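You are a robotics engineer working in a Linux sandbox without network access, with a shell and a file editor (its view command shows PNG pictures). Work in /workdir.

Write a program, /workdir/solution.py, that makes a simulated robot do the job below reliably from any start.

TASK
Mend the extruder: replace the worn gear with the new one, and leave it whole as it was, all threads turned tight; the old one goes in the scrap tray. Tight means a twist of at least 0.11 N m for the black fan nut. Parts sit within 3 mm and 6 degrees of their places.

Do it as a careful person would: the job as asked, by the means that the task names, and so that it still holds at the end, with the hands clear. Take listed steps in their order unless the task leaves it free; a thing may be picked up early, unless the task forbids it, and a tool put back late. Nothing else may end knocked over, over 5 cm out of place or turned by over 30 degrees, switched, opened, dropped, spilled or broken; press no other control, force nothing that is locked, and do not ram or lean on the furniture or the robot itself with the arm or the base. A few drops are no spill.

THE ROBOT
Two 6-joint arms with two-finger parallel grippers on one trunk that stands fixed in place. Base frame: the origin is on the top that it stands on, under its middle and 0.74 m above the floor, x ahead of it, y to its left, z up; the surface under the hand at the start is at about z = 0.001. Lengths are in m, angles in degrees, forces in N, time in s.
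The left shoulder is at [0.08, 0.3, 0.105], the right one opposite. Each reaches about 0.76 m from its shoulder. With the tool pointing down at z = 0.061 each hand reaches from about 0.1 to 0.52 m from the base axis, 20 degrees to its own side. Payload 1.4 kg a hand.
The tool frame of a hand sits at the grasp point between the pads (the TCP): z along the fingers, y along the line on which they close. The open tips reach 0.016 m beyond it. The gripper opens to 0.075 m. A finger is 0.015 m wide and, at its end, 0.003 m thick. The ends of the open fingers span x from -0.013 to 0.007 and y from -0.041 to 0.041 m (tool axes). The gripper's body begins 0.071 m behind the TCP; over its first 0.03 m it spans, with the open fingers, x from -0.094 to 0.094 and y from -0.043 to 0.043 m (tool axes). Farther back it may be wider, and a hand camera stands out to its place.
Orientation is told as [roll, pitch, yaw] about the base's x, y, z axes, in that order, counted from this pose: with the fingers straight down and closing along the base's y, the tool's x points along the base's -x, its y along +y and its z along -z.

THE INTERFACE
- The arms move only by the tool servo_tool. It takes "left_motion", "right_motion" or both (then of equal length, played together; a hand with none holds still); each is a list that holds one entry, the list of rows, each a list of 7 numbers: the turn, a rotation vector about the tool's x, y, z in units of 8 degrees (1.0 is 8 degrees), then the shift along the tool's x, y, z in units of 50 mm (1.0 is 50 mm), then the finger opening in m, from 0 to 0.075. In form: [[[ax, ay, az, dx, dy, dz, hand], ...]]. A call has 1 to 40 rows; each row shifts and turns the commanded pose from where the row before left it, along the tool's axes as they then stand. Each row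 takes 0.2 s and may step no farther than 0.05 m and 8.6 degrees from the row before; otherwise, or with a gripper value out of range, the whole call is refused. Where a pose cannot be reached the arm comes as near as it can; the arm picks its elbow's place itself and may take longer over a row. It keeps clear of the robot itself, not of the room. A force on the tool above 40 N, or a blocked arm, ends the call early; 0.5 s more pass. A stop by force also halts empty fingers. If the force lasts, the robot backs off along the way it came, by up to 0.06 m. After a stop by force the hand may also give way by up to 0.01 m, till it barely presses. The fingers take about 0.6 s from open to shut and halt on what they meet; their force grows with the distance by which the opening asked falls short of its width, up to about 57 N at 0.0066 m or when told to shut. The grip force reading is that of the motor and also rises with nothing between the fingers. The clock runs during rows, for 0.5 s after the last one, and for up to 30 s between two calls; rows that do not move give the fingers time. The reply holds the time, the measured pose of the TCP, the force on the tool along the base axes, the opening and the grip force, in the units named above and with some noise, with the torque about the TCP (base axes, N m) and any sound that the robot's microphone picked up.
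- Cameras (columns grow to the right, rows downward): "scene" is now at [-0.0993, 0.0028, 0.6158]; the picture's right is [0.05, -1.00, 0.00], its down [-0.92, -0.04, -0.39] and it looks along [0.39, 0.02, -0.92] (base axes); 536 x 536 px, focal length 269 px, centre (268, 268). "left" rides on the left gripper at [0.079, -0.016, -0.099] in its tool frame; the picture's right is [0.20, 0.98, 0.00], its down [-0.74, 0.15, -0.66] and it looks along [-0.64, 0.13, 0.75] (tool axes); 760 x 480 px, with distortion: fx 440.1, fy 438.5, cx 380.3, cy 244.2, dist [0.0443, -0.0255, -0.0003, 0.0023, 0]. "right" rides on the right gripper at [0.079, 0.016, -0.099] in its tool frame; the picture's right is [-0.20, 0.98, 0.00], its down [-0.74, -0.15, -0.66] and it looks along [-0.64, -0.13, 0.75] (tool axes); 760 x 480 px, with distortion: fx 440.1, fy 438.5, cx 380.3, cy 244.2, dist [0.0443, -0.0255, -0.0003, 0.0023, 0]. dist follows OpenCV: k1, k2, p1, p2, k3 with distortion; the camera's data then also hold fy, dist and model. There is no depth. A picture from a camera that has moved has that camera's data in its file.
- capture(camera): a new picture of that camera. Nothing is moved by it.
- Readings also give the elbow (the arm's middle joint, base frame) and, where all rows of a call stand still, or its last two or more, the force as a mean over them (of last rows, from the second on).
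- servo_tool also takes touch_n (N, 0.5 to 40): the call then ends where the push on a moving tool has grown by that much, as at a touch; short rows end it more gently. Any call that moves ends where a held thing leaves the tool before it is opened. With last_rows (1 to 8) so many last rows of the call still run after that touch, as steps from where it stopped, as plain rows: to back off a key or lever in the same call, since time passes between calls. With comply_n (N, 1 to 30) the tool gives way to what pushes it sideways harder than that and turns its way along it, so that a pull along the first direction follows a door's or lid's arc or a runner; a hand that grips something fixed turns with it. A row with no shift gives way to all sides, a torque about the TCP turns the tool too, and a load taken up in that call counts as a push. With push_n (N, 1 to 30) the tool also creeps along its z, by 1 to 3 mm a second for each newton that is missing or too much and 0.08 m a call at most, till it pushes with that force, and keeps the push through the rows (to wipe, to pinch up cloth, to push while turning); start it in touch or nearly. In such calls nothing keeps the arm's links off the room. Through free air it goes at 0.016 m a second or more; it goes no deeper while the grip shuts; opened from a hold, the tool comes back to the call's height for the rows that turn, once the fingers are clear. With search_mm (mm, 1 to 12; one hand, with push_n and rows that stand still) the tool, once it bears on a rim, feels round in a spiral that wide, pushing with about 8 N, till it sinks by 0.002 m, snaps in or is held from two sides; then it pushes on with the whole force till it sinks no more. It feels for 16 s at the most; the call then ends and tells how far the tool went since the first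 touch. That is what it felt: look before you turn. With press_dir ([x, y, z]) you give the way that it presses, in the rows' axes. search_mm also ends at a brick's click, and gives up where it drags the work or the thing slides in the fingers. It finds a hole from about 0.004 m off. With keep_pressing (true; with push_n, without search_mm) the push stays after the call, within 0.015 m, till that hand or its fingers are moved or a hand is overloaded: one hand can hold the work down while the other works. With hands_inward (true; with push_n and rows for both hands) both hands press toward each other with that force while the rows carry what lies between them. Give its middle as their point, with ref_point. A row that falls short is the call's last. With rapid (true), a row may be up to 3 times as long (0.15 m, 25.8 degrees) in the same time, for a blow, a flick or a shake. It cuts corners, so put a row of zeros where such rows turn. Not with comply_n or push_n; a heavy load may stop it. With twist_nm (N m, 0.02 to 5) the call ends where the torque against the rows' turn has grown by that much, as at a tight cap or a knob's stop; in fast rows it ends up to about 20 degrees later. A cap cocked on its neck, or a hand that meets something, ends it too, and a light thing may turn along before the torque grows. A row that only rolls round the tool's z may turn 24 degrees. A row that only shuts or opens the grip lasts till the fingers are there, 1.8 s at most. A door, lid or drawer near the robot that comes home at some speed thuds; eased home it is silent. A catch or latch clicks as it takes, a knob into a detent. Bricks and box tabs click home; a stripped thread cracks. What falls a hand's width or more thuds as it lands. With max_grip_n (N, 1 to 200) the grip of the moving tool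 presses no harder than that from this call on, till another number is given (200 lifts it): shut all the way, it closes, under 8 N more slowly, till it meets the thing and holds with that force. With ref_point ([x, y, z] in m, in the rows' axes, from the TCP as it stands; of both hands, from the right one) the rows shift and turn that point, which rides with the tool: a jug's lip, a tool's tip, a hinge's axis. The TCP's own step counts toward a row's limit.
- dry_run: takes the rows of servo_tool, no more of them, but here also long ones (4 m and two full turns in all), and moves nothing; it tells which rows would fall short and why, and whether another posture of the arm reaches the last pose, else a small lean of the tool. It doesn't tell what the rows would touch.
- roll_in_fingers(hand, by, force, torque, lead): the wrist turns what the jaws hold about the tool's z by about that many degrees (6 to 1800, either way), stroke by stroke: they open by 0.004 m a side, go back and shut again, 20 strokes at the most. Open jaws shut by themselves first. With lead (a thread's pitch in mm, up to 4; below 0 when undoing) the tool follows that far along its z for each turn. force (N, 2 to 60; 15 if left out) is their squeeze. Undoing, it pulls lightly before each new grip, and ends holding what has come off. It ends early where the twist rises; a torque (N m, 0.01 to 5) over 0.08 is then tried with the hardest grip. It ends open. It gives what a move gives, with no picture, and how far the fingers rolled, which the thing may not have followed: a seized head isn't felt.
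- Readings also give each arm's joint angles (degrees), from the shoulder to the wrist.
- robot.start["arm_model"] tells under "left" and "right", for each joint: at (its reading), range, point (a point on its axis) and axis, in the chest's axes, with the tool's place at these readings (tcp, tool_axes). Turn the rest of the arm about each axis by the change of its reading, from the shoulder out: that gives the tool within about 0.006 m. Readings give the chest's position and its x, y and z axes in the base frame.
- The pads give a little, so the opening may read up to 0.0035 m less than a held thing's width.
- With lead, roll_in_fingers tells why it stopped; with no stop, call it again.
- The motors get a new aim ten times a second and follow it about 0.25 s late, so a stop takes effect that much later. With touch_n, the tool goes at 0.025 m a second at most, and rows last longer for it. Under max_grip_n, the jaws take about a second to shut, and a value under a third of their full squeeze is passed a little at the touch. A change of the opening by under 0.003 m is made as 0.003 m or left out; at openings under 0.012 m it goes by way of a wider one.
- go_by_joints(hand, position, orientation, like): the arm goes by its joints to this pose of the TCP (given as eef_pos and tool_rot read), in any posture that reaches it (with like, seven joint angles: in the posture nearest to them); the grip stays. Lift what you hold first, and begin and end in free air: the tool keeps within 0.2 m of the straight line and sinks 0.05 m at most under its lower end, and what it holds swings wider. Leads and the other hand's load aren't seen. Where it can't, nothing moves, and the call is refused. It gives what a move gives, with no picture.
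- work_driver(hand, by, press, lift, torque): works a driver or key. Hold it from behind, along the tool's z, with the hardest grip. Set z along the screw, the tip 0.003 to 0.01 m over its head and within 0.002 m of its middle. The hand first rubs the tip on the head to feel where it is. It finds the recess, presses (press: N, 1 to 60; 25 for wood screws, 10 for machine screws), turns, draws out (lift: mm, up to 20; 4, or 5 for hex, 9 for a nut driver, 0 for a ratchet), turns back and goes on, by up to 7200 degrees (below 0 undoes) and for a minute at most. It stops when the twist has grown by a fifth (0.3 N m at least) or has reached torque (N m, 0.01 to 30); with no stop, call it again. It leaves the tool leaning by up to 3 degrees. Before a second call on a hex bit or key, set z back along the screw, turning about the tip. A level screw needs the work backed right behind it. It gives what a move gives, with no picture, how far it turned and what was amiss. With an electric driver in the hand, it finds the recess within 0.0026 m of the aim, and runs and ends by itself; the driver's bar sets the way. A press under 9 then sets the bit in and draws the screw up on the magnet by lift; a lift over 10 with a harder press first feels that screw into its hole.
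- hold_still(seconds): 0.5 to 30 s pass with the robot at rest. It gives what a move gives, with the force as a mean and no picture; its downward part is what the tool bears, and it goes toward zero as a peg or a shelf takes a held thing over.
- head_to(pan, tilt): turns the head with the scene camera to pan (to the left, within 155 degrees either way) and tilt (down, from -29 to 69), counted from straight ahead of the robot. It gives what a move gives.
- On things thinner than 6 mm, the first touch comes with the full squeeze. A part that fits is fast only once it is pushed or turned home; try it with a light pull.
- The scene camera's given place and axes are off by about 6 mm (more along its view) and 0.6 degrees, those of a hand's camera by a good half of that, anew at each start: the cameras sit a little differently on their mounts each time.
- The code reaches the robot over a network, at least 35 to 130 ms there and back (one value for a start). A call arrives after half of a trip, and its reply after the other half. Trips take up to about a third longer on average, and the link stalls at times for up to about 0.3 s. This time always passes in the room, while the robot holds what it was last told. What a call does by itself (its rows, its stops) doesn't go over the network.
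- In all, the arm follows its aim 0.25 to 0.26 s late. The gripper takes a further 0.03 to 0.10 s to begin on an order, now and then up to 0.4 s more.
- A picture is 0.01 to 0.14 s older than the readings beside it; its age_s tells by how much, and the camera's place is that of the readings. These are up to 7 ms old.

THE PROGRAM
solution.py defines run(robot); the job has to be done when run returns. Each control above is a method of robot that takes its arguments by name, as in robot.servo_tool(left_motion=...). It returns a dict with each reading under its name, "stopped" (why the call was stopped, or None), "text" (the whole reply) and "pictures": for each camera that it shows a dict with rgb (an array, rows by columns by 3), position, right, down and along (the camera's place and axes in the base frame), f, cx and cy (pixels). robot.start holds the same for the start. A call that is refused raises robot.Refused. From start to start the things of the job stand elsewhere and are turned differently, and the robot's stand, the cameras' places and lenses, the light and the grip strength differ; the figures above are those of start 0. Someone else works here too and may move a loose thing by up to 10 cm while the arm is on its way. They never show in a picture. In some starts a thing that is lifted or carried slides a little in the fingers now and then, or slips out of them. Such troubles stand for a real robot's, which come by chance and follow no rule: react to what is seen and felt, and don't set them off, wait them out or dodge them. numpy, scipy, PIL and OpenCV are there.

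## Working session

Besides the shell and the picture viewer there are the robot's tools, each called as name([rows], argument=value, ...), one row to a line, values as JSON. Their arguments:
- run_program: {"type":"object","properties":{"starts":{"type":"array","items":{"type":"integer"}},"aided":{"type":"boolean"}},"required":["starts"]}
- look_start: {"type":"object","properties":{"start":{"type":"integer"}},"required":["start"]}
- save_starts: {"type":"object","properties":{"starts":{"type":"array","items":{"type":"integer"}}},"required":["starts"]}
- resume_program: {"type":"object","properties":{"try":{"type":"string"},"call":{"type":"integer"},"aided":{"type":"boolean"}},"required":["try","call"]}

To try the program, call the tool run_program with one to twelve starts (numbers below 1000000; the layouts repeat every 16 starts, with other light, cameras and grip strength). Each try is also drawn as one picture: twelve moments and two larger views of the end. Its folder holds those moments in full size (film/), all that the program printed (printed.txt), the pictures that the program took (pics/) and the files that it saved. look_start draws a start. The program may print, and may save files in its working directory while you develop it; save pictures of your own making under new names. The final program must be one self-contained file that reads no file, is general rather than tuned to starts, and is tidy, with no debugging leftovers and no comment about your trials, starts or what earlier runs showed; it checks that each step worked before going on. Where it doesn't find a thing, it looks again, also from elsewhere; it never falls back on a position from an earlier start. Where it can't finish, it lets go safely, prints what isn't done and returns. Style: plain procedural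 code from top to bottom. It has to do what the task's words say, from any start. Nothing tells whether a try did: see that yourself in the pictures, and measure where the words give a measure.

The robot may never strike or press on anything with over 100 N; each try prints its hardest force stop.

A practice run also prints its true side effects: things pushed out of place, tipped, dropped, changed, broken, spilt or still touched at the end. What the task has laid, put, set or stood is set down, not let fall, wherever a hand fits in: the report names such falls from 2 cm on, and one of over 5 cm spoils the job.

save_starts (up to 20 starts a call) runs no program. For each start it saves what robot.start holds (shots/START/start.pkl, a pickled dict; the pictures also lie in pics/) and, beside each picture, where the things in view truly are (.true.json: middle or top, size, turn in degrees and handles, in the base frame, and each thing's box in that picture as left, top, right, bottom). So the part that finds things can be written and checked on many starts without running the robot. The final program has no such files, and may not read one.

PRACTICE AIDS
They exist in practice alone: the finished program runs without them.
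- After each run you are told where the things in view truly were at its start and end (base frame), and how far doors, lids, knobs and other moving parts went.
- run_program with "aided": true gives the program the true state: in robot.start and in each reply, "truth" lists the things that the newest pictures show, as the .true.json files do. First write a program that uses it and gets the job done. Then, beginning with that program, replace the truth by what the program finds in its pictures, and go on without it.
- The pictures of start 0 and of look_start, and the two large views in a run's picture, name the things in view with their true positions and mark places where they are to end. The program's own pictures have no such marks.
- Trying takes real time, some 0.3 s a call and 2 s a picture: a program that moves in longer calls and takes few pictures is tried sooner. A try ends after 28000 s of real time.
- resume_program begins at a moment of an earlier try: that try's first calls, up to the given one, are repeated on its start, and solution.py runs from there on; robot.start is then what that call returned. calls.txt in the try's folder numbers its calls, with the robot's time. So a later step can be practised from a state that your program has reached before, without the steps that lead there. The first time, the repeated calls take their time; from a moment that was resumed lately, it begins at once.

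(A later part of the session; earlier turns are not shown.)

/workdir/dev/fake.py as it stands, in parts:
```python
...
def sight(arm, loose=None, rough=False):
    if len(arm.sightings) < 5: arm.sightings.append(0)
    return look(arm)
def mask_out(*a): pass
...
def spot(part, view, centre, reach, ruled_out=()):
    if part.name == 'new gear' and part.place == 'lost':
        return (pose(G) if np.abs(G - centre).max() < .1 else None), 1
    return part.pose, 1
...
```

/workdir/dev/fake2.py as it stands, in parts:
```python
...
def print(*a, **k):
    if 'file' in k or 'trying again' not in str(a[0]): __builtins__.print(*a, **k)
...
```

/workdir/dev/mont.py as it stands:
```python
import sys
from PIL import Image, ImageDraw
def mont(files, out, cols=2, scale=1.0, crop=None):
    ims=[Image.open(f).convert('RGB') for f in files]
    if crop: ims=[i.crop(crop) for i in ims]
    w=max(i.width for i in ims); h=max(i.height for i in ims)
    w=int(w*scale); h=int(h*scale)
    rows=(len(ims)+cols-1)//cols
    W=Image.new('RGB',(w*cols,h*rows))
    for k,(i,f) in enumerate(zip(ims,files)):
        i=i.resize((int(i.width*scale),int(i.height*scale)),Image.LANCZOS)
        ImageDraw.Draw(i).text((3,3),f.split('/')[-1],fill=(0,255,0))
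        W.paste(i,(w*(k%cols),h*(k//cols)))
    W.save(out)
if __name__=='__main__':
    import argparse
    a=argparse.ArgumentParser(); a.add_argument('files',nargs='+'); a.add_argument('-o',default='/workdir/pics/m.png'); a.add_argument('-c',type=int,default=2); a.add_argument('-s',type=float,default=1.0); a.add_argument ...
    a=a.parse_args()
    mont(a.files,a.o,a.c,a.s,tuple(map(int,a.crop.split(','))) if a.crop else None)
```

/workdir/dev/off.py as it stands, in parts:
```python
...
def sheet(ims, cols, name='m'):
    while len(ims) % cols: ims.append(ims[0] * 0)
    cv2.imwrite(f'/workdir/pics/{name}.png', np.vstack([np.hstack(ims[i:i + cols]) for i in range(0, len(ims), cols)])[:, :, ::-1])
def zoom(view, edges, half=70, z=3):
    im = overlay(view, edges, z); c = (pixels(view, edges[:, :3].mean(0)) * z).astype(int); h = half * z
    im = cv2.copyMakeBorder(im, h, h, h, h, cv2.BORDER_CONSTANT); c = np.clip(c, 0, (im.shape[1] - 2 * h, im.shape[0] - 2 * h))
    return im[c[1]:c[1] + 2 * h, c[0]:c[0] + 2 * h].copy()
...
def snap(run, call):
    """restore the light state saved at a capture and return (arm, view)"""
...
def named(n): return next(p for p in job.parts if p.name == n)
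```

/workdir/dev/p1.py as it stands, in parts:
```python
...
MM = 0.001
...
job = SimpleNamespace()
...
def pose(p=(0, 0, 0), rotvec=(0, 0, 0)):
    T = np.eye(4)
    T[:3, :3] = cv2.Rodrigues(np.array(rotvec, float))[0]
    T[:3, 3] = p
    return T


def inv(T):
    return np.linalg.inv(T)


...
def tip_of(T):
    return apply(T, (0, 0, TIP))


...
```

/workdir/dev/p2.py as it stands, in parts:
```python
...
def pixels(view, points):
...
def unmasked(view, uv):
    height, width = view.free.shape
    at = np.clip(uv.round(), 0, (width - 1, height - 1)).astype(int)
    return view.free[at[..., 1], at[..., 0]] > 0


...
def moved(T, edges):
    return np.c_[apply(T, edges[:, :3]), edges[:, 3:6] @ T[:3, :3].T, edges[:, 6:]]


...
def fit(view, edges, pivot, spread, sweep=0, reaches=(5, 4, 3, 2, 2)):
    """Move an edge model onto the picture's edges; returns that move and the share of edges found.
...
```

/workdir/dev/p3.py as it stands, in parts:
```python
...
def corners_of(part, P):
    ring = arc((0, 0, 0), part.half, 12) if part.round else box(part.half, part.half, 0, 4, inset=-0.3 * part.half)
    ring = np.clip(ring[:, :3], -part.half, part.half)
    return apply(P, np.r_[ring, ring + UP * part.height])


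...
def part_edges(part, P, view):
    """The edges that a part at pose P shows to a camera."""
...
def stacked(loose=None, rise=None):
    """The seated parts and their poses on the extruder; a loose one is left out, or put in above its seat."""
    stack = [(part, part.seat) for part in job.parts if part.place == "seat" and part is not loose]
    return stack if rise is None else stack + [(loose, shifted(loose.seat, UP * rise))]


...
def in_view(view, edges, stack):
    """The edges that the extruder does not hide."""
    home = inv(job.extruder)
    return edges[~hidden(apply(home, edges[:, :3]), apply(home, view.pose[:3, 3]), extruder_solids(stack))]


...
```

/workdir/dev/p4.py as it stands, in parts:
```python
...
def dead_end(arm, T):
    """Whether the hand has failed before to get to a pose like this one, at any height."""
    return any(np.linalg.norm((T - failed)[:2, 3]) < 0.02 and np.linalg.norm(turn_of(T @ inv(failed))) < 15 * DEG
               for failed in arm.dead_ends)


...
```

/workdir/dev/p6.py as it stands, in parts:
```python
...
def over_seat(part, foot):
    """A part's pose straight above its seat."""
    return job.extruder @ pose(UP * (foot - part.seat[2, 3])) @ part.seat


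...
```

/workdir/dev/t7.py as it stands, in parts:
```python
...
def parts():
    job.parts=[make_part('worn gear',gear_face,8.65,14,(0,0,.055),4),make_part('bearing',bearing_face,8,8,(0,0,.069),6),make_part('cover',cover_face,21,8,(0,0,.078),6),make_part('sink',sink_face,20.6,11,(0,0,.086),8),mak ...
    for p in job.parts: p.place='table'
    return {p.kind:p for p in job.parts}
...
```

```bash
cd /workdir/dev; cat off.py; cat t17.py | head -40; cat e14.py e15.py
```

```text
# offline helpers: from off import *
import sys, json, pickle, glob, os
for _k in range(1, 8):
    if os.path.exists(f'/workdir/dev/p{_k}.py'): exec(compile(open(f'/workdir/dev/p{_k}.py').read(), f'p{_k}.py', 'exec'))
exec(open('/workdir/dev/dbg.py').read())
def state_of(run, call):
    vars(job).update(pickle.load(open(f'/workdir/runs/{run}/state_{call}.pkl', 'rb'))); return job.arm
def pic(run, call):
    calls = [int(l.split()[0]) for l in open(f'/workdir/runs/{run}/calls.txt') if 'capture' in l]
    files = sorted((f for f in glob.glob(f'/workdir/runs/{run}/pics/*.png') if not os.path.basename(f).startswith('000_')), key=lambda f: int(os.path.basename(f).split('_')[0]))
    return files[calls.index(call)]
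def raw(run, n, cam='left'):
    f = pic(run, n)[:-4]
    p = json.load(open(f + '.json')); p['rgb'] = cv2.imread(f + '.png')[:, :, ::-1].copy(); return p
def load(run, n, arm, opening=0.05):
    job.robot = SimpleNamespace(capture=lambda camera: {'pictures': {camera: raw(run, n, camera)}})
    job.reply[arm.side + '_grip_width'] = opening
    return look(arm)
def sheet(ims, cols, name='m'):
    while len(ims) % cols: ims.append(ims[0] * 0)
    cv2.imwrite(f'/workdir/pics/{name}.png', np.vstack([np.hstack(ims[i:i + cols]) for i in range(0, len(ims), cols)])[:, :, ::-1])
def zoom(view, edges, half=70, z=3):
    im = overlay(view, edges, z); c = (pixels(view, edges[:, :3].mean(0)) * z).astype(int); h = half * z
    im = cv2.copyMakeBorder(im, h, h, h, h, cv2.BORDER_CONSTANT); c = np.clip(c, 0, (im.shape[1] - 2 * h, im.shape[0] - 2 * h))
    return im[c[1]:c[1] + 2 * h, c[0]:c[0] + 2 * h].copy()
_SN = {}
def snap(run, call):
    """restore the light state saved at a capture and return (arm, view)"""
    if run not in _SN:
        f = open(f'/workdir/runs/{run}/snaps.pkl', 'rb'); d = {}
        try:
            while True: k, v = pickle.load(f); d[k] = v
        except EOFError: pass
        _SN[run] = d
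    import copy
    s = copy.deepcopy(_SN[run][call]); job.extruder, job.tray, job.letdowns = s['extruder'], s['tray'], s['letdowns']
    job.parts = make_parts(); job.reply = {'time_s': 0}
    for p, (a, b, c) in zip(job.parts, s['parts']): p.place, p.pose, p.tight = a, b, c
    arm = job.arm = SimpleNamespace(**s['arm'], sightings=s['sightings'], held=next((p for p in job.parts if p.name == s['held']), None))
    return arm, load(run, call, arm, s['width'])
def named(n): return next(p for p in job.parts if p.name == n)
# rough alignment by the board, from the raw readings
from off import *
import off, re
off.note = off.draw = lambda *a: None
res = []
for run in sorted(os.path.basename(d) for d in glob.glob('/workdir/runs/015_*')):
    calls = [int(m[1]) for l in open(f'/workdir/runs/{run}/log.txt') if (m := re.match(r'\[(\d+) \d+\] sight', l))]
    n = 0
    for call in calls[8::3]:
        arm, view = snap(run, call)
        if arm.held or job.parts[-3].place == 'seat' or tip_of(view.tool)[2] < .125: continue
        job.robot = SimpleNamespace(capture=lambda camera: {'pictures': {camera: raw(run, call, camera)}})
        ref = view.tool
        arm.errors, arm.rest, arm.sightings = np.zeros(16), None, []
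        raw_err = (tip_of(look(arm).tool) - tip_of(ref)) / MM
        v = sight(arm, rough=True)
        e = None if v is None else np.linalg.norm(tip_of(v.tool) - tip_of(ref)) / MM
        print(run[-2:], call, [p.name for p, _ in stacked()][-1:], raw_err.round(), e and round(e, 1), end=' | '); n += 1
        if n == 4: break
    print()
for run in sorted(os.path.basename(d) for d in glob.glob('/workdir/runs/01[345]_*')):
    L = [(int(m[1]), float(m[2]), np.array(m[3].split(), float)) for l in open(f'/workdir/runs/{run}/log.txt') if (m := re.match(r'\[(\d+) \d+\] sight (\S+) \[(.*?)\]', l))]
    for call, share, d in L[:3]:
        arm, view = snap(run, call)
        v = sight(arm, rough=True)
        print(run[-2:], v and round(np.linalg.norm(tip_of(v.tool) - tip_of(view.tool) - d * MM) / MM, 1), end=' | ')
# experiment: let go of the held part at random rows of carries
_play, _carry = play, carry
DBG.slip, DBG.slips, DBG.rng = None, 0, None
SLIP_P, SLIP_MAX = 0.4, 6
def carry(arm, part):
    _carry(arm, part)
    if DBG.rng is None: DBG.rng = np.random.default_rng(int(abs(job.extruder[0, 3]) * 1e7))
    DBG.slip = int(DBG.rng.integers(3, 50)) if DBG.rng.random() < SLIP_P and DBG.slips < SLIP_MAX and not getattr(part, 'slipped', 0) else None
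def play(arm, path, **options):
    if arm.held and DBG.slip is not None and not options.get('search_mm'):
        if DBG.slip < len(path) - 1:
            k, DBG.slip = DBG.slip, None
            if k: _play(arm, path[:k + 1], **options)
            held, arm.held = arm.held, None
            note('SLIP', held.name, rel(where(arm) @ arm.hold)); DBG.slips += 1; held.slipped = 1
            grip(arm, held.opening); job.reply = job.robot.hold_still(seconds=0.5); grip(arm, 0.0, GRIP); arm.held = held
            return _play(arm, [np.eye(4)] * 2)
        DBG.slip -= len(path) - 1
    return _play(arm, path, **options)
# experiment: drop parts beside the extruder or far off
_park, _thread_on = park, thread_on
def maybe_drop(arm, p):
    part = arm.held
    if DBG.rng.random() > p or getattr(part, 'slipped', 0) or DBG.slips >= SLIP_MAX or arm is not job.arms[0]: return
    DBG.slip = None
    def options():
        for _ in range(60):
            if part.round: point = apply(job.extruder, np.r_[DBG.rng.uniform((-.04, -.06), (.045, .06)), .135])
            else: point = np.r_[job.extruder[:2, 3] + DBG.rng.uniform((-.2, -.28), (.13, .28)), .06]
            if not over(job.extruder, (.033, .033), point): yield eased(arm, hand_pose(point, bearing_of(arm, point), 6))
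    T = first_good(options(), lambda T: min(slack(arm, T) / 4, gaps(apply(T, hand_points(arm, .05))).min() / .012))
    travel(arm, T); DBG.slip = 0; play(arm, [np.eye(4)] * 3)
def park(arm): maybe_drop(arm, .45 if arm.held.round else .2); _park(arm)
def thread_on(arm): maybe_drop(arm, .3 if arm.held.round else .15); _thread_on(arm)
SLIP_P, SLIP_MAX = 0.15, 5
```

```bash
cd /workdir/dev; cat > t18.py <<'E'
from off import *
import off, time, resource
off.note = off.draw = lambda *a: None
_nfl = fft.next_fast_len
sizes=[]
def nfl(n): sizes.append(n); return _nfl(min(n,1500))
fft.next_fast_len = nfl
for call in (597, 600, 602):
    try: arm, view = snap('016_start90', call)
    except Exception as e: print(call, repr(e)); continue
    part = named('cover')
    print(call, 'eye', view.pose[:3,3], 'tip', tip_of(view.tool))
    c = view.pose[:3,3] + view.pose[:3,2]*(0.001-view.pose[2,3])/view.pose[2,2]
    t=time.time(); sizes.clear(); r = spot(part, view, c, 0.13); print(time.time()-t, max(sizes), len(sizes), resource.getrusage(0).ru_maxrss/1e3, r[1])
E
python3 t18.py; ls ../runs/016_start90/pics | tail -4
```

```text
597 eye [ 0.39 -0.01  0.12] tip [0.42 0.12 0.07]
4.686585187911987 376 42 145.616 0.6
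600 eye [0.21 0.13 0.06] tip [0.27 0.25 0.04]
97.07221961021423 11768 42 239.024 0.6
602 eye [0.14 0.11 0.05] tip [0.18 0.25 0.03]
87.5427508354187 41017 42 243.34 0.6
661_right.json
661_right.png
664_right.json
664_right.png
```

```bash
cd /workdir; python3 dev/mont.py runs/016_start83/fit_0374_038_hold.jpg runs/016_start83/fit_0376_039_hold.jpg runs/016_start83/fit_0382_040_hold.jpg runs/016_start83/fit_0388_041_hold.jpg -c 2; cat dev/e13.py; grep -n "CLING\|cling\|trial" runs/014_start*/log.txt | head -60 | cut -c1-200
```

```text
_bring = bring
def true_of_part(part):
    c = [t for t in DBG.truth if 'centre' in t and part.name.split()[-1] in t['name'].split()[-1:] and (part.kind != 'gear' or part.name == t['name'])]
    c.sort(key=lambda t: np.linalg.norm(np.array(t['centre']) - true_extruder() - rel(part.pose) * MM))
    return c[0] if c else None
def trials(arm, part):
    worn = job.parts[1]
    for bite, force in ((5, 30), (2.5, 30), (5, 12), (5, 30), (6.5, 30), (2.5, 30)):
        try:
            part.bite = bite * MM
            reach_in(arm, part, part.grasp); take_hold(arm, part, force); carry(arm, part)
            z = foot_of(arm)
            slide(arm, shifted(where(arm), UP * 0.009), 0.005)
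            job.reply = job.robot.hold_still(seconds=0.5); look(arm)
            t, b = true_of_part(worn), true_of_part(part)
            note('TRIAL', bite, force, 'gear', t and t['centre'][2], 'bearing', b and b['centre'][2], width(arm))
            lower(arm, shifted(where(arm), UP * (z - 0.001 - foot_of(arm))))
            release(arm, 'seat'); draw_out(arm, part, part.pose[2, 3])
        except Mishap as m:
            note('MISHAP', str(m)); back_off(arm)
    part.bite = 5 * MM
def drops(arm):
    rng = np.random.default_rng(int(abs(job.extruder[0, 3]) * 1e6))
    for part in [job.parts[k] for k in rng.permutation(8)]:
        try:
            pick_from_table(arm, part)
            places = job.bare[(gaps(job.bare[:, :3]) > 0.035) & (job.bare[:, 3] > 0.02) & ~over(job.tray, TRAY, job.bare[:, :3]), :3]
            d = np.linalg.norm((places - arm.points[0])[:, :2], axis=1)
            places = places[(d > 0.27) & (d < 0.42) & (np.linalg.norm(places - job.extruder[:3, 3], axis=1) < 0.22)]
            lean = rng.uniform(40, 95)
            T = first_good((hand_pose(p + UP * 0.125, bearing_of(arm, p), lean) for p in rng.permutation(places)), lambda T: min(slack(arm, T) / 4, gaps(apply(T, hand_points(arm, OPEN))).min() / 0.02))
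            travel(arm, T)
            release(arm, 'table'); job.reply = job.robot.hold_still(seconds=2)
            part.pose = upright([*part.pose[:2, 3], FLOOR], 0)
            grip(arm, OPEN); capture('scene')
            for turn in (0, 60, -60):
                t = true_of_part(part)
                if t: part.pose[:2, 3] = (np.array(t['centre']) - true_extruder() + job.extruder[:3, 3])[:2]
                T = viewpoint(arm, part.pose[:3, 3] + np.r_[rng.uniform(-.04, .04, 2) * (turn != -60), 0], turn)
                if T is not None and arrives(arm, T):
                    look(arm); t = true_of_part(part)
                    note('DROP', part.name, round(lean), t and ((np.array(t['centre']) - true_extruder()) / MM).round(1).tolist(), t and t['yaw'], t and t['tilt'])
            p = part.pose[:3, 3]
            T = hand_pose(p + UP * 0.05, bearing_of(arm, p), 10)
            if t and arrives(arm, T):
                look(arm); note('DROP', part.name, 'close', ((np.array(t['centre']) - true_extruder()) / MM).round(1).tolist(), t['yaw'], t['tilt'])
        except (Mishap, Trouble, TypeError) as m:
            note('MISHAP', str(m)); back_off(arm)
            if arm.held: release(arm, 'lost')
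def bring(arm, part, goal):
    if part.kind == 'bearing' and goal == 'table': trials(arm, part)
    if goal == 'tray':
        _bring(arm, part, 'table'); drops(arm); raise SystemExit
    _bring(arm, part, goal)
_run = run
def run(robot):
    try: _run(robot)
    except SystemExit: pass
def print(*a, **k):
    if 'file' in k: __builtins__['print'](*a, **k) if isinstance(__builtins__, dict) else __builtins__.print(*a, **k)
```

View /workdir/pics/m.png

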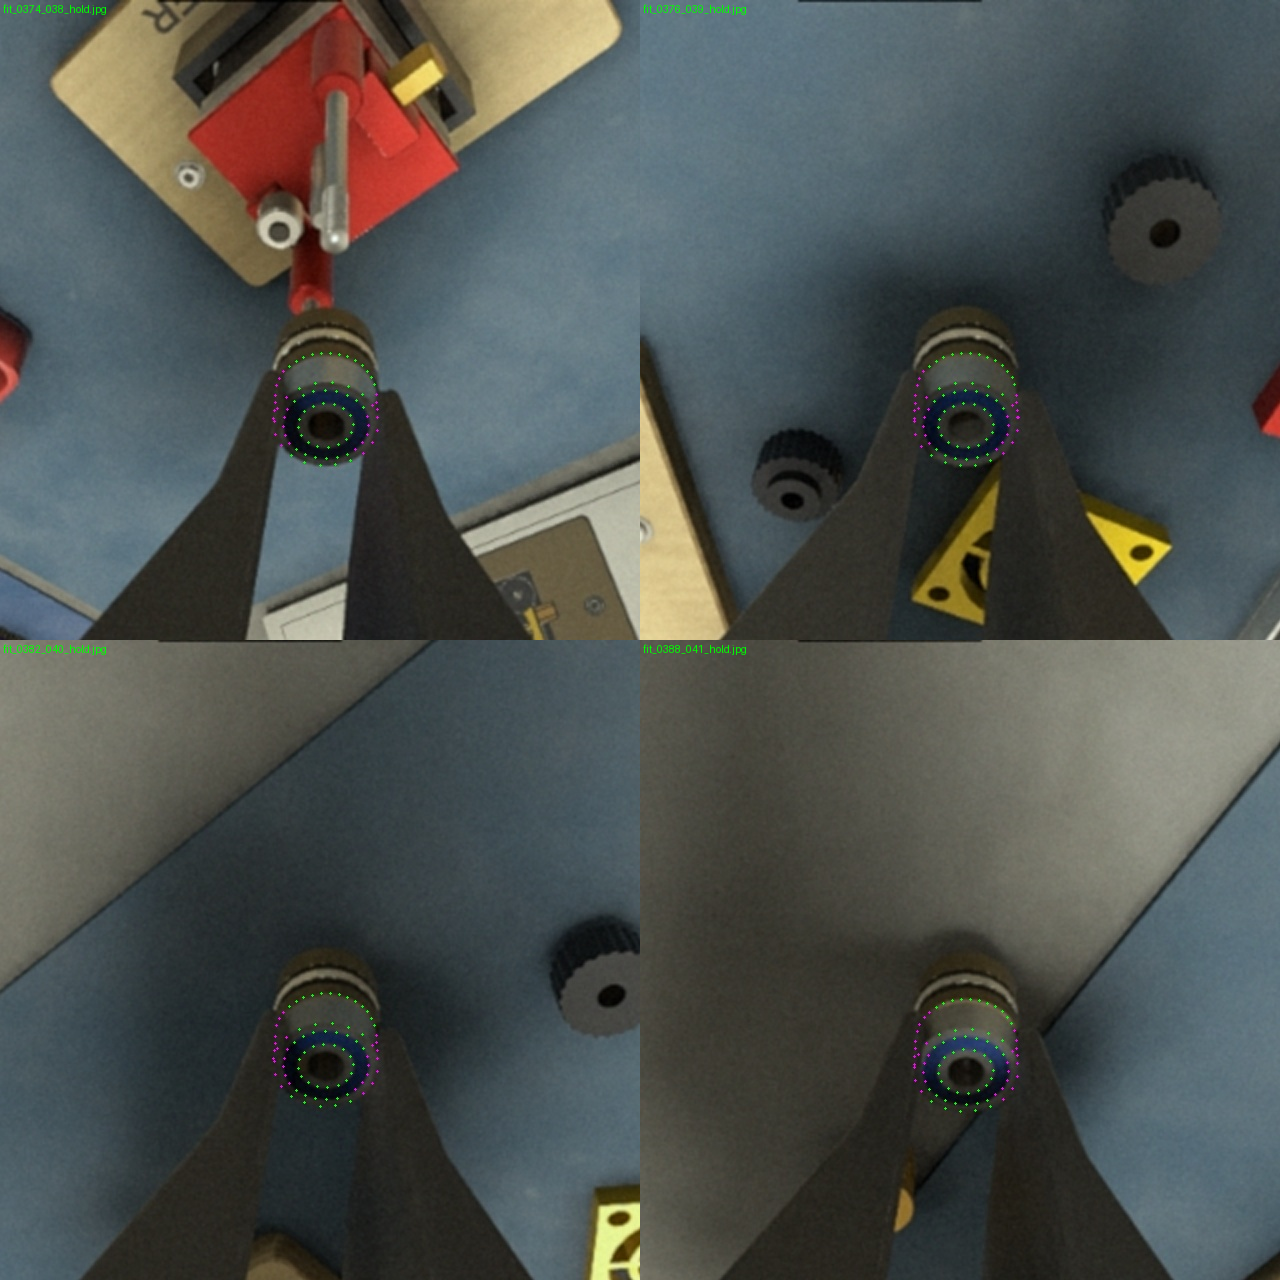

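```bash
cd /workdir; grep -h -n "TRIAL" runs/014_start*/log.txt | cut -c1-120; sed -n '/def pick_from_extruder/,/^$/p' dev/p6.py | head -3
```

```text
225:[346 616] TRIAL 5 30 gear 0.07 bearing 0.08 0.015
236:[368 640] TRIAL 2.5 30 gear 0.062 bearing 0.082 0.014
246:[390 664] TRIAL 5 12 gear 0.062 bearing 0.08 0.015
257:[411 686] TRIAL 5 30 gear 0.062 bearing 0.081 0.014
267:[433 709] TRIAL 6.5 30 gear 0.062 bearing 0.081 0.014
277:[454 731] TRIAL 2.5 30 gear 0.062 bearing 0.082 0.014
226:[339 627] TRIAL 5 30 gear 0.062 bearing 0.081 0.015
236:[358 648] TRIAL 2.5 30 gear 0.062 bearing 0.081 0.014
246:[379 672] TRIAL 5 12 gear 0.062 bearing 0.081 0.015
256:[397 692] TRIAL 5 30 gear 0.062 bearing 0.081 0.014
266:[418 715] TRIAL 6.5 30 gear 0.062 bearing 0.081 0.014
277:[437 737] TRIAL 2.5 30 gear 0.062 bearing 0.081 0.014
227:[323 598] TRIAL 5 30 gear 0.069 bearing 0.079 0.015
237:[341 618] TRIAL 2.5 30 gear 0.062 bearing 0.08 0.014
247:[360 638] TRIAL 5 12 gear 0.062 bearing 0.081 0.015
257:[378 657] TRIAL 5 30 gear 0.062 bearing 0.081 0.014
267:[397 678] TRIAL 6.5 30 gear 0.062 bearing 0.081 0.014
277:[414 696] TRIAL 2.5 30 gear 0.062 bearing 0.08 0.014
226:[333 610] TRIAL 5 30 gear 0.062 bearing 0.08 0.015
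236:[350 628] TRIAL 2.5 30 gear 0.071 bearing 0.081 0.015
246:[365 644] TRIAL 5 12 gear 0.062 bearing 0.08 0.015
256:[385 666] TRIAL 5 30 gear 0.062 bearing 0.08 0.015
266:[404 685] TRIAL 6.5 30 gear 0.062 bearing 0.08 0.015
276:[420 702] TRIAL 2.5 30 gear 0.062 bearing 0.08 0.015
223:[340 650] TRIAL 5 30 gear 0.062 bearing 0.08 0.015
233:[359 672] TRIAL 2.5 30 gear 0.062 bearing 0.081 0.014
243:[375 690] TRIAL 5 12 gear 0.062 bearing 0.081 0.015
253:[394 711] TRIAL 5 30 gear 0.062 bearing 0.082 0.014
263:[412 732] TRIAL 6.5 30 gear 0.062 bearing 0.081 0.014
226:[338 619] TRIAL 5 30 gear 0.062 bearing 0.082 0.015
236:[358 640] TRIAL 2.5 30 gear 0.062 bearing 0.082 0.015
246:[378 663] TRIAL 5 12 gear 0.062 bearing 0.081 0.015
257:[396 682] TRIAL 5 30 gear 0.062 bearing 0.081 0.015
267:[413 700] TRIAL 6.5 30 gear 0.062 bearing 0.08 0.015
277:[431 719] TRIAL 2.5 30 gear 0.071 bearing 0.081 0.015
223:[330 604] TRIAL 5 30 gear 0.062 bearing 0.081 0.015
233:[349 624] TRIAL 2.5 30 gear 0.062 bearing 0.081 0.014
243:[368 644] TRIAL 5 12 gear 0.062 bearing 0.081 0.014
253:[383 659] TRIAL 5 30 gear 0.062 bearing 0.08 0.014
263:[400 677] TRIAL 6.5 30 gear 0.062 bearing 0.08 0.014
273:[417 694] TRIAL 2.5 30 gear 0.062 bearing 0.08 0.014
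228:[331 632] TRIAL 5 30 gear 0.07 bearing 0.08 0.015
238:[348 651] TRIAL 2.5 30 gear 0.062 bearing 0.081 0.014
248:[367 672] TRIAL 5 12 gear 0.062 bearing 0.08 0.014
258:[386 693] TRIAL 5 30 gear 0.062 bearing 0.081 0.014
268:[405 714] TRIAL 6.5 30 gear 0.062 bearing 0.081 0.014
278:[424 735] TRIAL 2.5 30 gear 0.062 bearing 0.08 0.014
def pick_from_extruder(arm, part):
    if part.kind == "nut":
        unscrew(arm, part)
```

```bash
cd /workdir/dev; cat > t19.py <<'E'
from off import *
import off, re
off.note = off.draw = lambda *a: None
ims=[]
def shares_of(arm, view, below, rise):
    mask_out(view, corners_of(arm.held, view.tool @ arm.hold), 2)
    out=[]
    for r in (0, rise):
        P = over_seat(below, below.seat[2, 3] + r)
        edges = in_view(view, part_edges(below, P, view), stacked(below))
        edges = edges[unmasked(view, pixels(view, edges[:, :3]))]
        move, share = fit(view, edges, P, (0.5, 0.5, 1, 0, 0, 0), 0, (3, 2, 2))
        out.append((round(share,2), len(edges), moved(move, edges)))
    return out
for run in sorted(os.path.basename(d) for d in glob.glob('/workdir/runs/014_*')):
    for l in open(f'/workdir/runs/{run}/log.txt'):
        m = re.match(r'\[(\d+) \d+\] TRIAL \S+ \S+ gear (\S+)', l)
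        if not m: continue
        arm, view = snap(run, int(m[1]))
        rise = (view.tool @ arm.hold)[2,3] - arm.held.seat[2,3]
        o = shares_of(arm, view, named('worn gear'), rise)
        pos = float(m[2])>.065
        print(run[-2:], m[1], 'CLING' if pos else '     ', round(rise/MM,1), o[0][:2], o[1][:2])
        if (pos or len(ims)<4 and int(m[1])%3==0) and len(ims)<16: ims += [zoom(view, o[0][2], 50), zoom(view, o[1][2], 50)]
sheet(ims, 4)
E
python3 t19.py
```

```text
19 346 CLING 7.7 (np.float64(0.5), 36) (np.float64(0.82), 18)
19 368       9.1 (np.float64(0.82), 39) (np.float64(0.85), 22)
19 390       7.7 (np.float64(0.83), 36) (np.float64(0.73), 24)
19 411       9.4 (np.float64(0.51), 37) (np.float64(0.7), 20)
19 433       8.7 (np.float64(0.49), 37) (np.float64(0.83), 18)
19 454       9.6 (np.float64(0.45), 38) (np.float64(0.89), 21)
21 339       7.9 (np.float64(0.89), 37) (np.float64(0.95), 19)
21 358       7.8 (np.float64(0.83), 37) (np.float64(0.74), 22)
21 379       8.7 (np.float64(0.27), 37) (np.float64(0.22), 23)
21 397       8.1 (np.float64(0.73), 38) (np.float64(0.42), 24)
21 418       8.1 (np.float64(0.22), 37) (np.float64(0.25), 21)
21 437       7.4 (np.float64(0.54), 35) (np.float64(0.79), 19)
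23 323 CLING 7.0 (np.float64(0.29), 34) (np.float64(0.68), 21)
23 341       7.8 (np.float64(0.88), 35) (np.float64(0.36), 23)
23 360       7.9 (np.float64(0.48), 34) (np.float64(0.28), 18)
23 378       8.6 (np.float64(0.94), 34) (np.float64(0.53), 15)
23 397       7.9 (np.float64(0.91), 36) (np.float64(0.83), 21)
23 414       7.6 (np.float64(0.94), 36) (np.float64(0.47), 19)
24 333       7.5 (np.float64(0.88), 33) (np.float64(0.81), 17)
24 350 CLING 8.4 (np.float64(0.44), 37) (np.float64(0.82), 20)
24 365       7.2 (np.float64(0.78), 36) (np.float64(0.47), 19)
24 385       7.3 (np.float64(0.88), 34) (np.float64(0.53), 19)
24 404       8.1 (np.float64(0.88), 33) (np.float64(0.81), 18)
24 420       7.9 (np.float64(0.81), 37) (np.float64(0.7), 23)
25 340       8.2 (np.float64(0.9), 22) (np.float64(1.0), 16)
25 359       8.2 (np.float64(0.87), 23) (np.float64(0.62), 21)
25 375       8.4 (np.float64(0.81), 21) (np.float64(0.93), 14)
25 394       9.4 (np.float64(0.77), 24) (np.float64(0.93), 18)
25 412       9.0 (np.float64(0.81), 21) (np.float64(0.92), 14)
36 338       9.0 (np.float64(0.67), 22) (np.float64(0.5), 17)
36 358       8.6 (np.float64(0.95), 22) (np.float64(0.93), 14)
36 378       9.0 (np.float64(0.81), 22) (np.float64(0.57), 14)
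36 396       8.5 (np.float64(0.81), 21) (np.float64(0.86), 14)
36 413       8.0 (np.float64(0.76), 21) (np.float64(0.65), 17)
36 431 CLING 8.7 (np.float64(0.83), 23) (np.float64(0.93), 15)
39 330       7.9 (np.float64(0.77), 35) (np.float64(0.65), 17)
39 349       7.7 (np.float64(0.83), 36) (np.float64(0.94), 18)
39 368       8.0 (np.float64(0.85), 36) (np.float64(0.39), 23)
39 383       7.9 (np.float64(0.82), 34) (np.float64(0.88), 17)
39 400       7.9 (np.float64(0.84), 33) (np.float64(0.8), 16)
39 417       8.2 (np.float64(0.78), 36) (np.float64(0.72), 21)
46 331 CLING 7.6 (np.float64(0.39), 36) (np.float64(0.89), 21)
46 348       8.0 (np.float64(0.86), 37) (np.float64(0.77), 25)
46 367       7.6 (np.float64(0.92), 36) (np.float64(0.88), 18)
46 386       8.1 (np.float64(0.94), 36) (np.float64(0.83), 19)
46 405       8.8 (np.float64(0.91), 36) (np.float64(0.8), 20)
46 424       7.4 (np.float64(0.89), 37) (np.float64(0.89), 18)
```

View /workdir/pics/m.png

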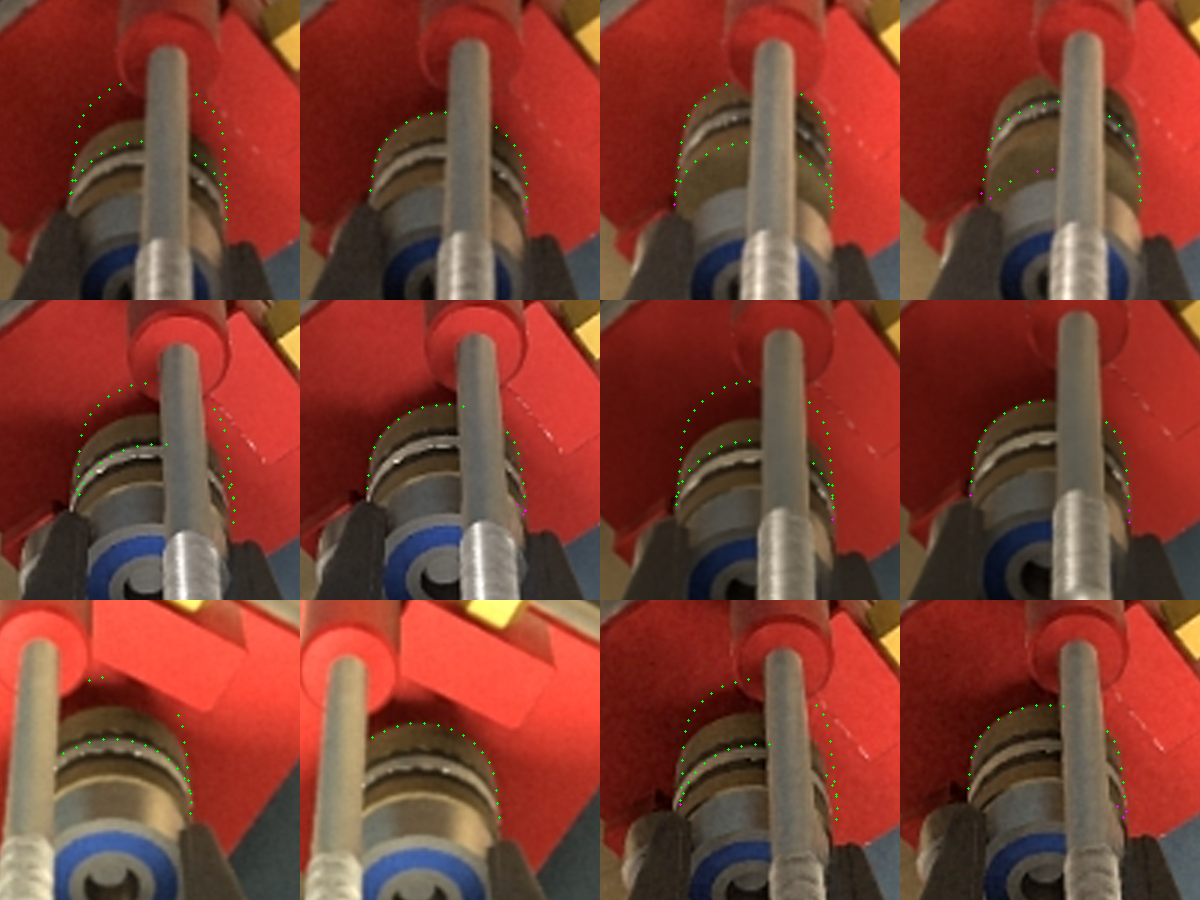

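```bash
cd /workdir/dev; cat > t20.py <<'E'
from off import *
import off, re
off.note = off.draw = lambda *a: None
ims=[]
def shares_of(arm, view, below):
    held = view.tool @ arm.hold
    mask_out(view, corners_of(arm.held, held), 2)
    out=[]
    for P in (job.extruder @ below.seat, held @ inv(arm.held.seat) @ below.seat):
        edges = in_view(view, part_edges(below, P, view), stacked(below))
        edges = edges[unmasked(view, pixels(view, edges[:, :3]))]
        move, share = fit(view, edges, P, (0.5, 0.5, 1, 0, 0, 0), 0, (3, 2, 2))
        out.append((round(float(share),2), len(edges), moved(move, edges)))
    return out
for run in sorted(os.path.basename(d) for d in glob.glob('/workdir/runs/01[36]_*')):
    seen=set(); print(run, end=' ')
    for l in open(f'/workdir/runs/{run}/log.txt'):
        m = re.match(r'\[(\d+) \d+\] hold (fan guard|fan|heat sink|bearing) .* at \[(.*?)\]', l)
        if not m or m[2] in seen: continue
        seen.add(m[2])
        if float(m[3].split()[2])<125: continue
        arm, view = snap(run, int(m[1]))
        if not hasattr(arm,'dead_ends'): arm.dead_ends=[]
        below = job.parts[[p.name for p in job.parts].index(m[2])-1]
        view = sight(arm, below) or view
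        o = shares_of(arm, view, below)
        print('|', m[2], o[0][:2], o[1][:2], '***' if o[1][0]>o[0][0]-.15 else '', end=' ')
        if run[-2:] in ('83','39'): ims += [zoom(view, o[0][2], 100, 2), zoom(view, o[1][2], 100, 2)]
    print()
sheet(ims, 4)
E
python3 t20.py
```

```text
013_start32 | fan guard (0.73, 56) (0.4, 15)  | fan (0.81, 91) (0.32, 19)  | heat sink (0.87, 62) (0.33, 15)  | bearing (0.74, 54) (0.14, 22)  
013_start33 | fan guard (0.64, 56) (0.47, 15)  | fan (0.8, 96) (0.32, 19)  | heat sink (0.94, 66) (0.27, 15)  | bearing (0.8, 60) (0.19, 22)  
013_start34 | fan guard (0.52, 72) (0.4, 15) *** | fan (0.89, 116) (0.17, 23)  | heat sink (0.96, 78) (0.07, 15)  | bearing (0.76, 54) (0.23, 22)  
013_start36 | fan guard (0.72, 76) (0.27, 15)  | fan (0.81, 110) (0.39, 23)  | heat sink (0.86, 87) (0.14, 14)  
013_start38 | fan guard (0.56, 61) (0.33, 15)  | fan (0.78, 95) (0.32, 19)  | heat sink (0.96, 67) (0.33, 15)  | bearing (0.75, 59) (0.24, 22)  
013_start39 | fan guard (0.56, 55) (0.2, 15)  | fan (0.87, 95) (0.32, 19)  | heat sink (0.89, 64) (0.36, 15)  | bearing (0.2, 59) (0.82, 22) *** 
013_start41 | fan guard (0.83, 64) (0.27, 15)  | fan (0.85, 118) (0.3, 23)  | heat sink (0.94, 82) (0.27, 15)  | bearing (0.85, 52) (0.23, 22)  
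013_start45 | fan guard (0.54, 69) (0.07, 15)  | fan (0.89, 116) (0.26, 23)  | heat sink (0.92, 76) (0.07, 15)  | bearing (0.84, 55) (0.27, 22)  
013_start46 | fan guard (0.8, 60) (0.4, 15)  | fan (0.9, 96) (0.37, 19)  | heat sink (0.87, 69) (0.4, 15)  | bearing (0.26, 53) (0.9, 22) *** 
013_start47 | fan guard (0.7, 56) (0.27, 15)  | fan (0.87, 97) (0.47, 19)  | heat sink (0.89, 71) (0.33, 15)  | bearing (0.75, 59) (0.05, 21)  
013_start51 | fan guard (0.56, 70) (0.07, 15)  | fan (0.85, 98) (0.26, 23)  | heat sink (0.9, 78) (0.07, 15)  | bearing (0.73, 55) (0.18, 23)  
013_start56 | fan guard (0.75, 56) (0.2, 15)  | fan (0.87, 97) (0.42, 19)  | heat sink (0.91, 67) (0.33, 15)  | bearing (0.81, 54) (0.18, 22)  
016_start80 | fan guard (0.75, 52) (0.43, 14)  | fan (0.91, 89) (0.44, 18)  | heat sink (0.88, 56) (0.14, 14)  | bearing (0.86, 58) (0.24, 21)  
016_start81 | fan guard (0.67, 52) (0.33, 15)  | fan (0.93, 89) (0.37, 19)  | heat sink (0.92, 59) (0.21, 14)  | bearing (0.81, 57) (0.1, 22)  
016_start82 | fan guard (0.7, 57) (0.33, 15)  | fan (0.91, 116) (0.48, 23)  | heat sink (0.91, 77) (0.07, 15)  | bearing (0.73, 56) (0.23, 22)  
016_start83 | fan guard (0.83, 69) (0.4, 15)  | fan (0.87, 109) (0.48, 23)  | heat sink (0.91, 77) (0.33, 15)  | bearing (0.19, 54) (0.86, 22) *** 
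016_start84 | fan guard (0.84, 83) (0.38, 16)  | fan (0.9, 119) (0.33, 24)  | heat sink (0.98, 97) (0.07, 15)  | bearing (0.85, 53) (0.14, 22)  
016_start86 | fan guard (0.68, 57) (0.2, 15)  | fan (0.91, 96) (0.47, 19)  | heat sink (0.9, 69) (0.33, 15)  | bearing (0.83, 54) (0.14, 22)  
016_start87 | fan guard (0.75, 56) (0.4, 15)  | fan (0.8, 93) (0.37, 19)  | heat sink (0.88, 68) (0.33, 15)  | bearing (0.78, 60) (0.14, 22)  
016_start88 | fan guard (0.5, 56) (0.47, 15) *** | fan (0.9, 96) (0.47, 19)  | heat sink (0.86, 65) (0.33, 15)  | bearing (0.8, 59) (0.36, 22)  
016_start89 | fan guard (0.63, 62) (0.2, 15)  | fan (0.82, 99) (0.36, 22)  | heat sink (0.92, 79) (0.27, 15)  | bearing (0.85, 53) (0.43, 22)  
016_start90 | fan guard (0.75, 52) (0.27, 15)  | fan (0.81, 91) (0.26, 19)  | heat sink (0.92, 63) (0.4, 15)  | bearing (0.8, 59) (0.09, 22)  
016_start92 | fan guard (0.71, 70) (0.27, 15)  | fan (0.93, 107) (0.39, 23)  | heat sink (0.9, 71) (0.07, 14)  | bearing (0.69, 55) (0.17, 25)  
016_start95 | fan guard (0.8, 55) (0.33, 15)  | fan (0.91, 91) (0.42, 19)  | heat sink (0.88, 72) (0.33, 15)  | bearing (0.83, 58) (0.19, 21)  
```

View /workdir/pics/m.png

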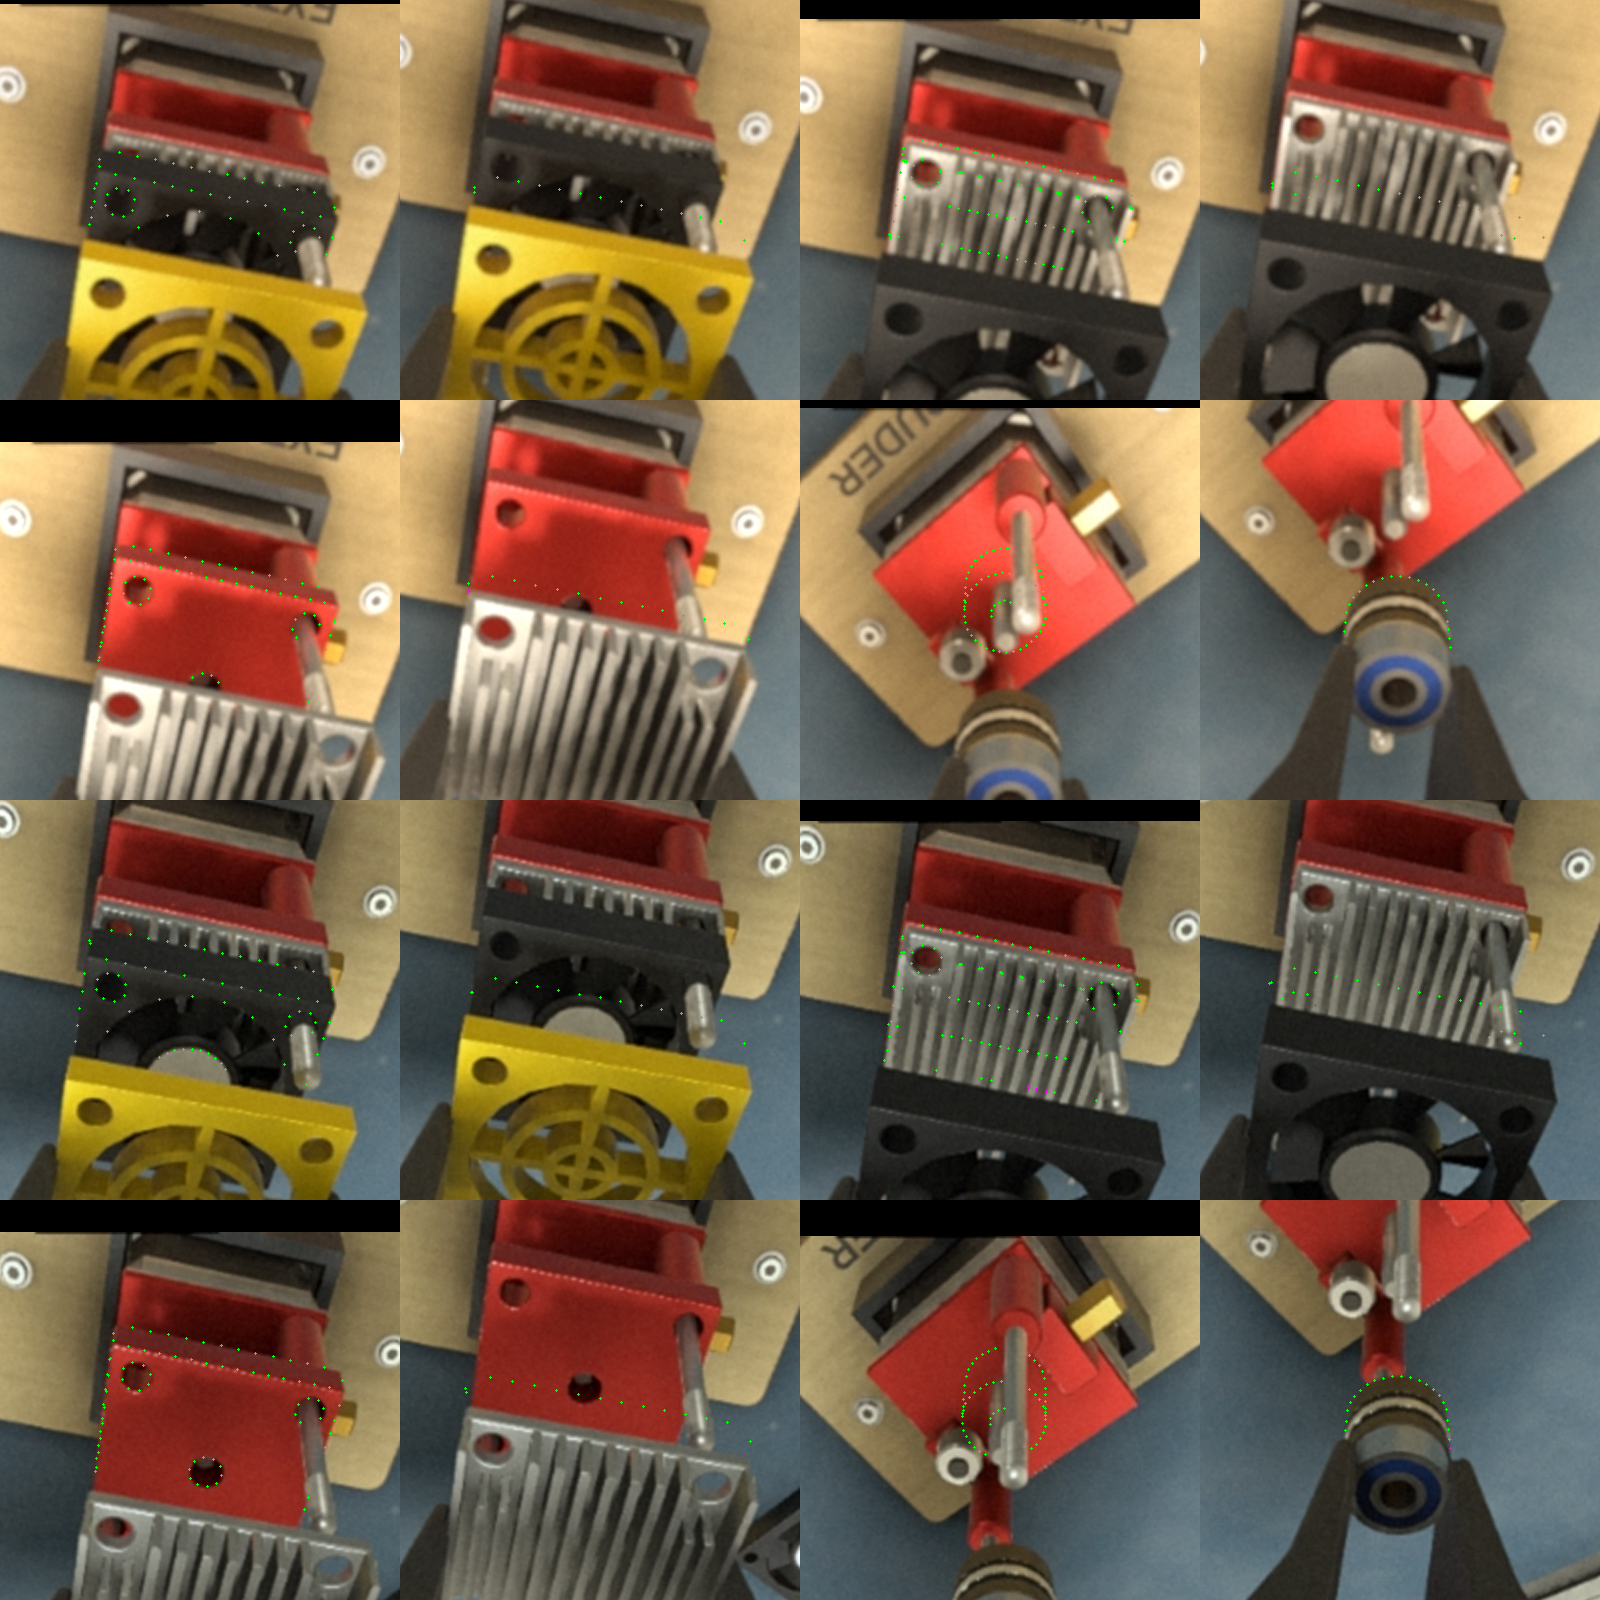

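```bash
cd /workdir; for s in 84 92; do echo == $s; grep -E "MISHAP|DONE|PICK|  SPOT|SLIP|SWITCH|DRAG|NOWAY|HOLD NOT|truth" runs/016_start$s/log.txt | awk '/truth/{k=$0; sub(/^\[[0-9 ]*\] */,"",k); if (k in seen) next; seen[k]=1} {print}' | cut -c1-130 > /tmp/s$s.txt; wc -l /tmp/s$s.txt; done; grep -n "SLIP" /tmp/s84.txt /tmp/s92.txt
```

```text
== 84
352 /tmp/s84.txt
== 92
184 /tmp/s92.txt
/tmp/s84.txt:7:[133 275] SLIP near nut [  0.59 -59.06 131.24]
/tmp/s84.txt:16:[300 650] SLIP far nut [ 40.44 -61.15 131.27]
/tmp/s84.txt:57:[493 1007] SLIP worn gear [  2.45  -0.45 115.81]
/tmp/s84.txt:176:[1462 3613] SLIP new gear [ 38.79  54.31 127.6 ]
/tmp/s84.txt:227:[1649 3942] SLIP fan [ -0.59   0.05 125.06]
/tmp/s92.txt:7:[133 273] SLIP near nut [ 25.75 -49.34 130.39]
/tmp/s92.txt:13:[248 516] SLIP far nut [ -7.3   58.92 130.42]
/tmp/s92.txt:38:[350 664] SLIP cover [55.7  84.55 59.38]
/tmp/s92.txt:45:[376 703] SLIP bearing [ 36.71 -47.94 134.81]
```

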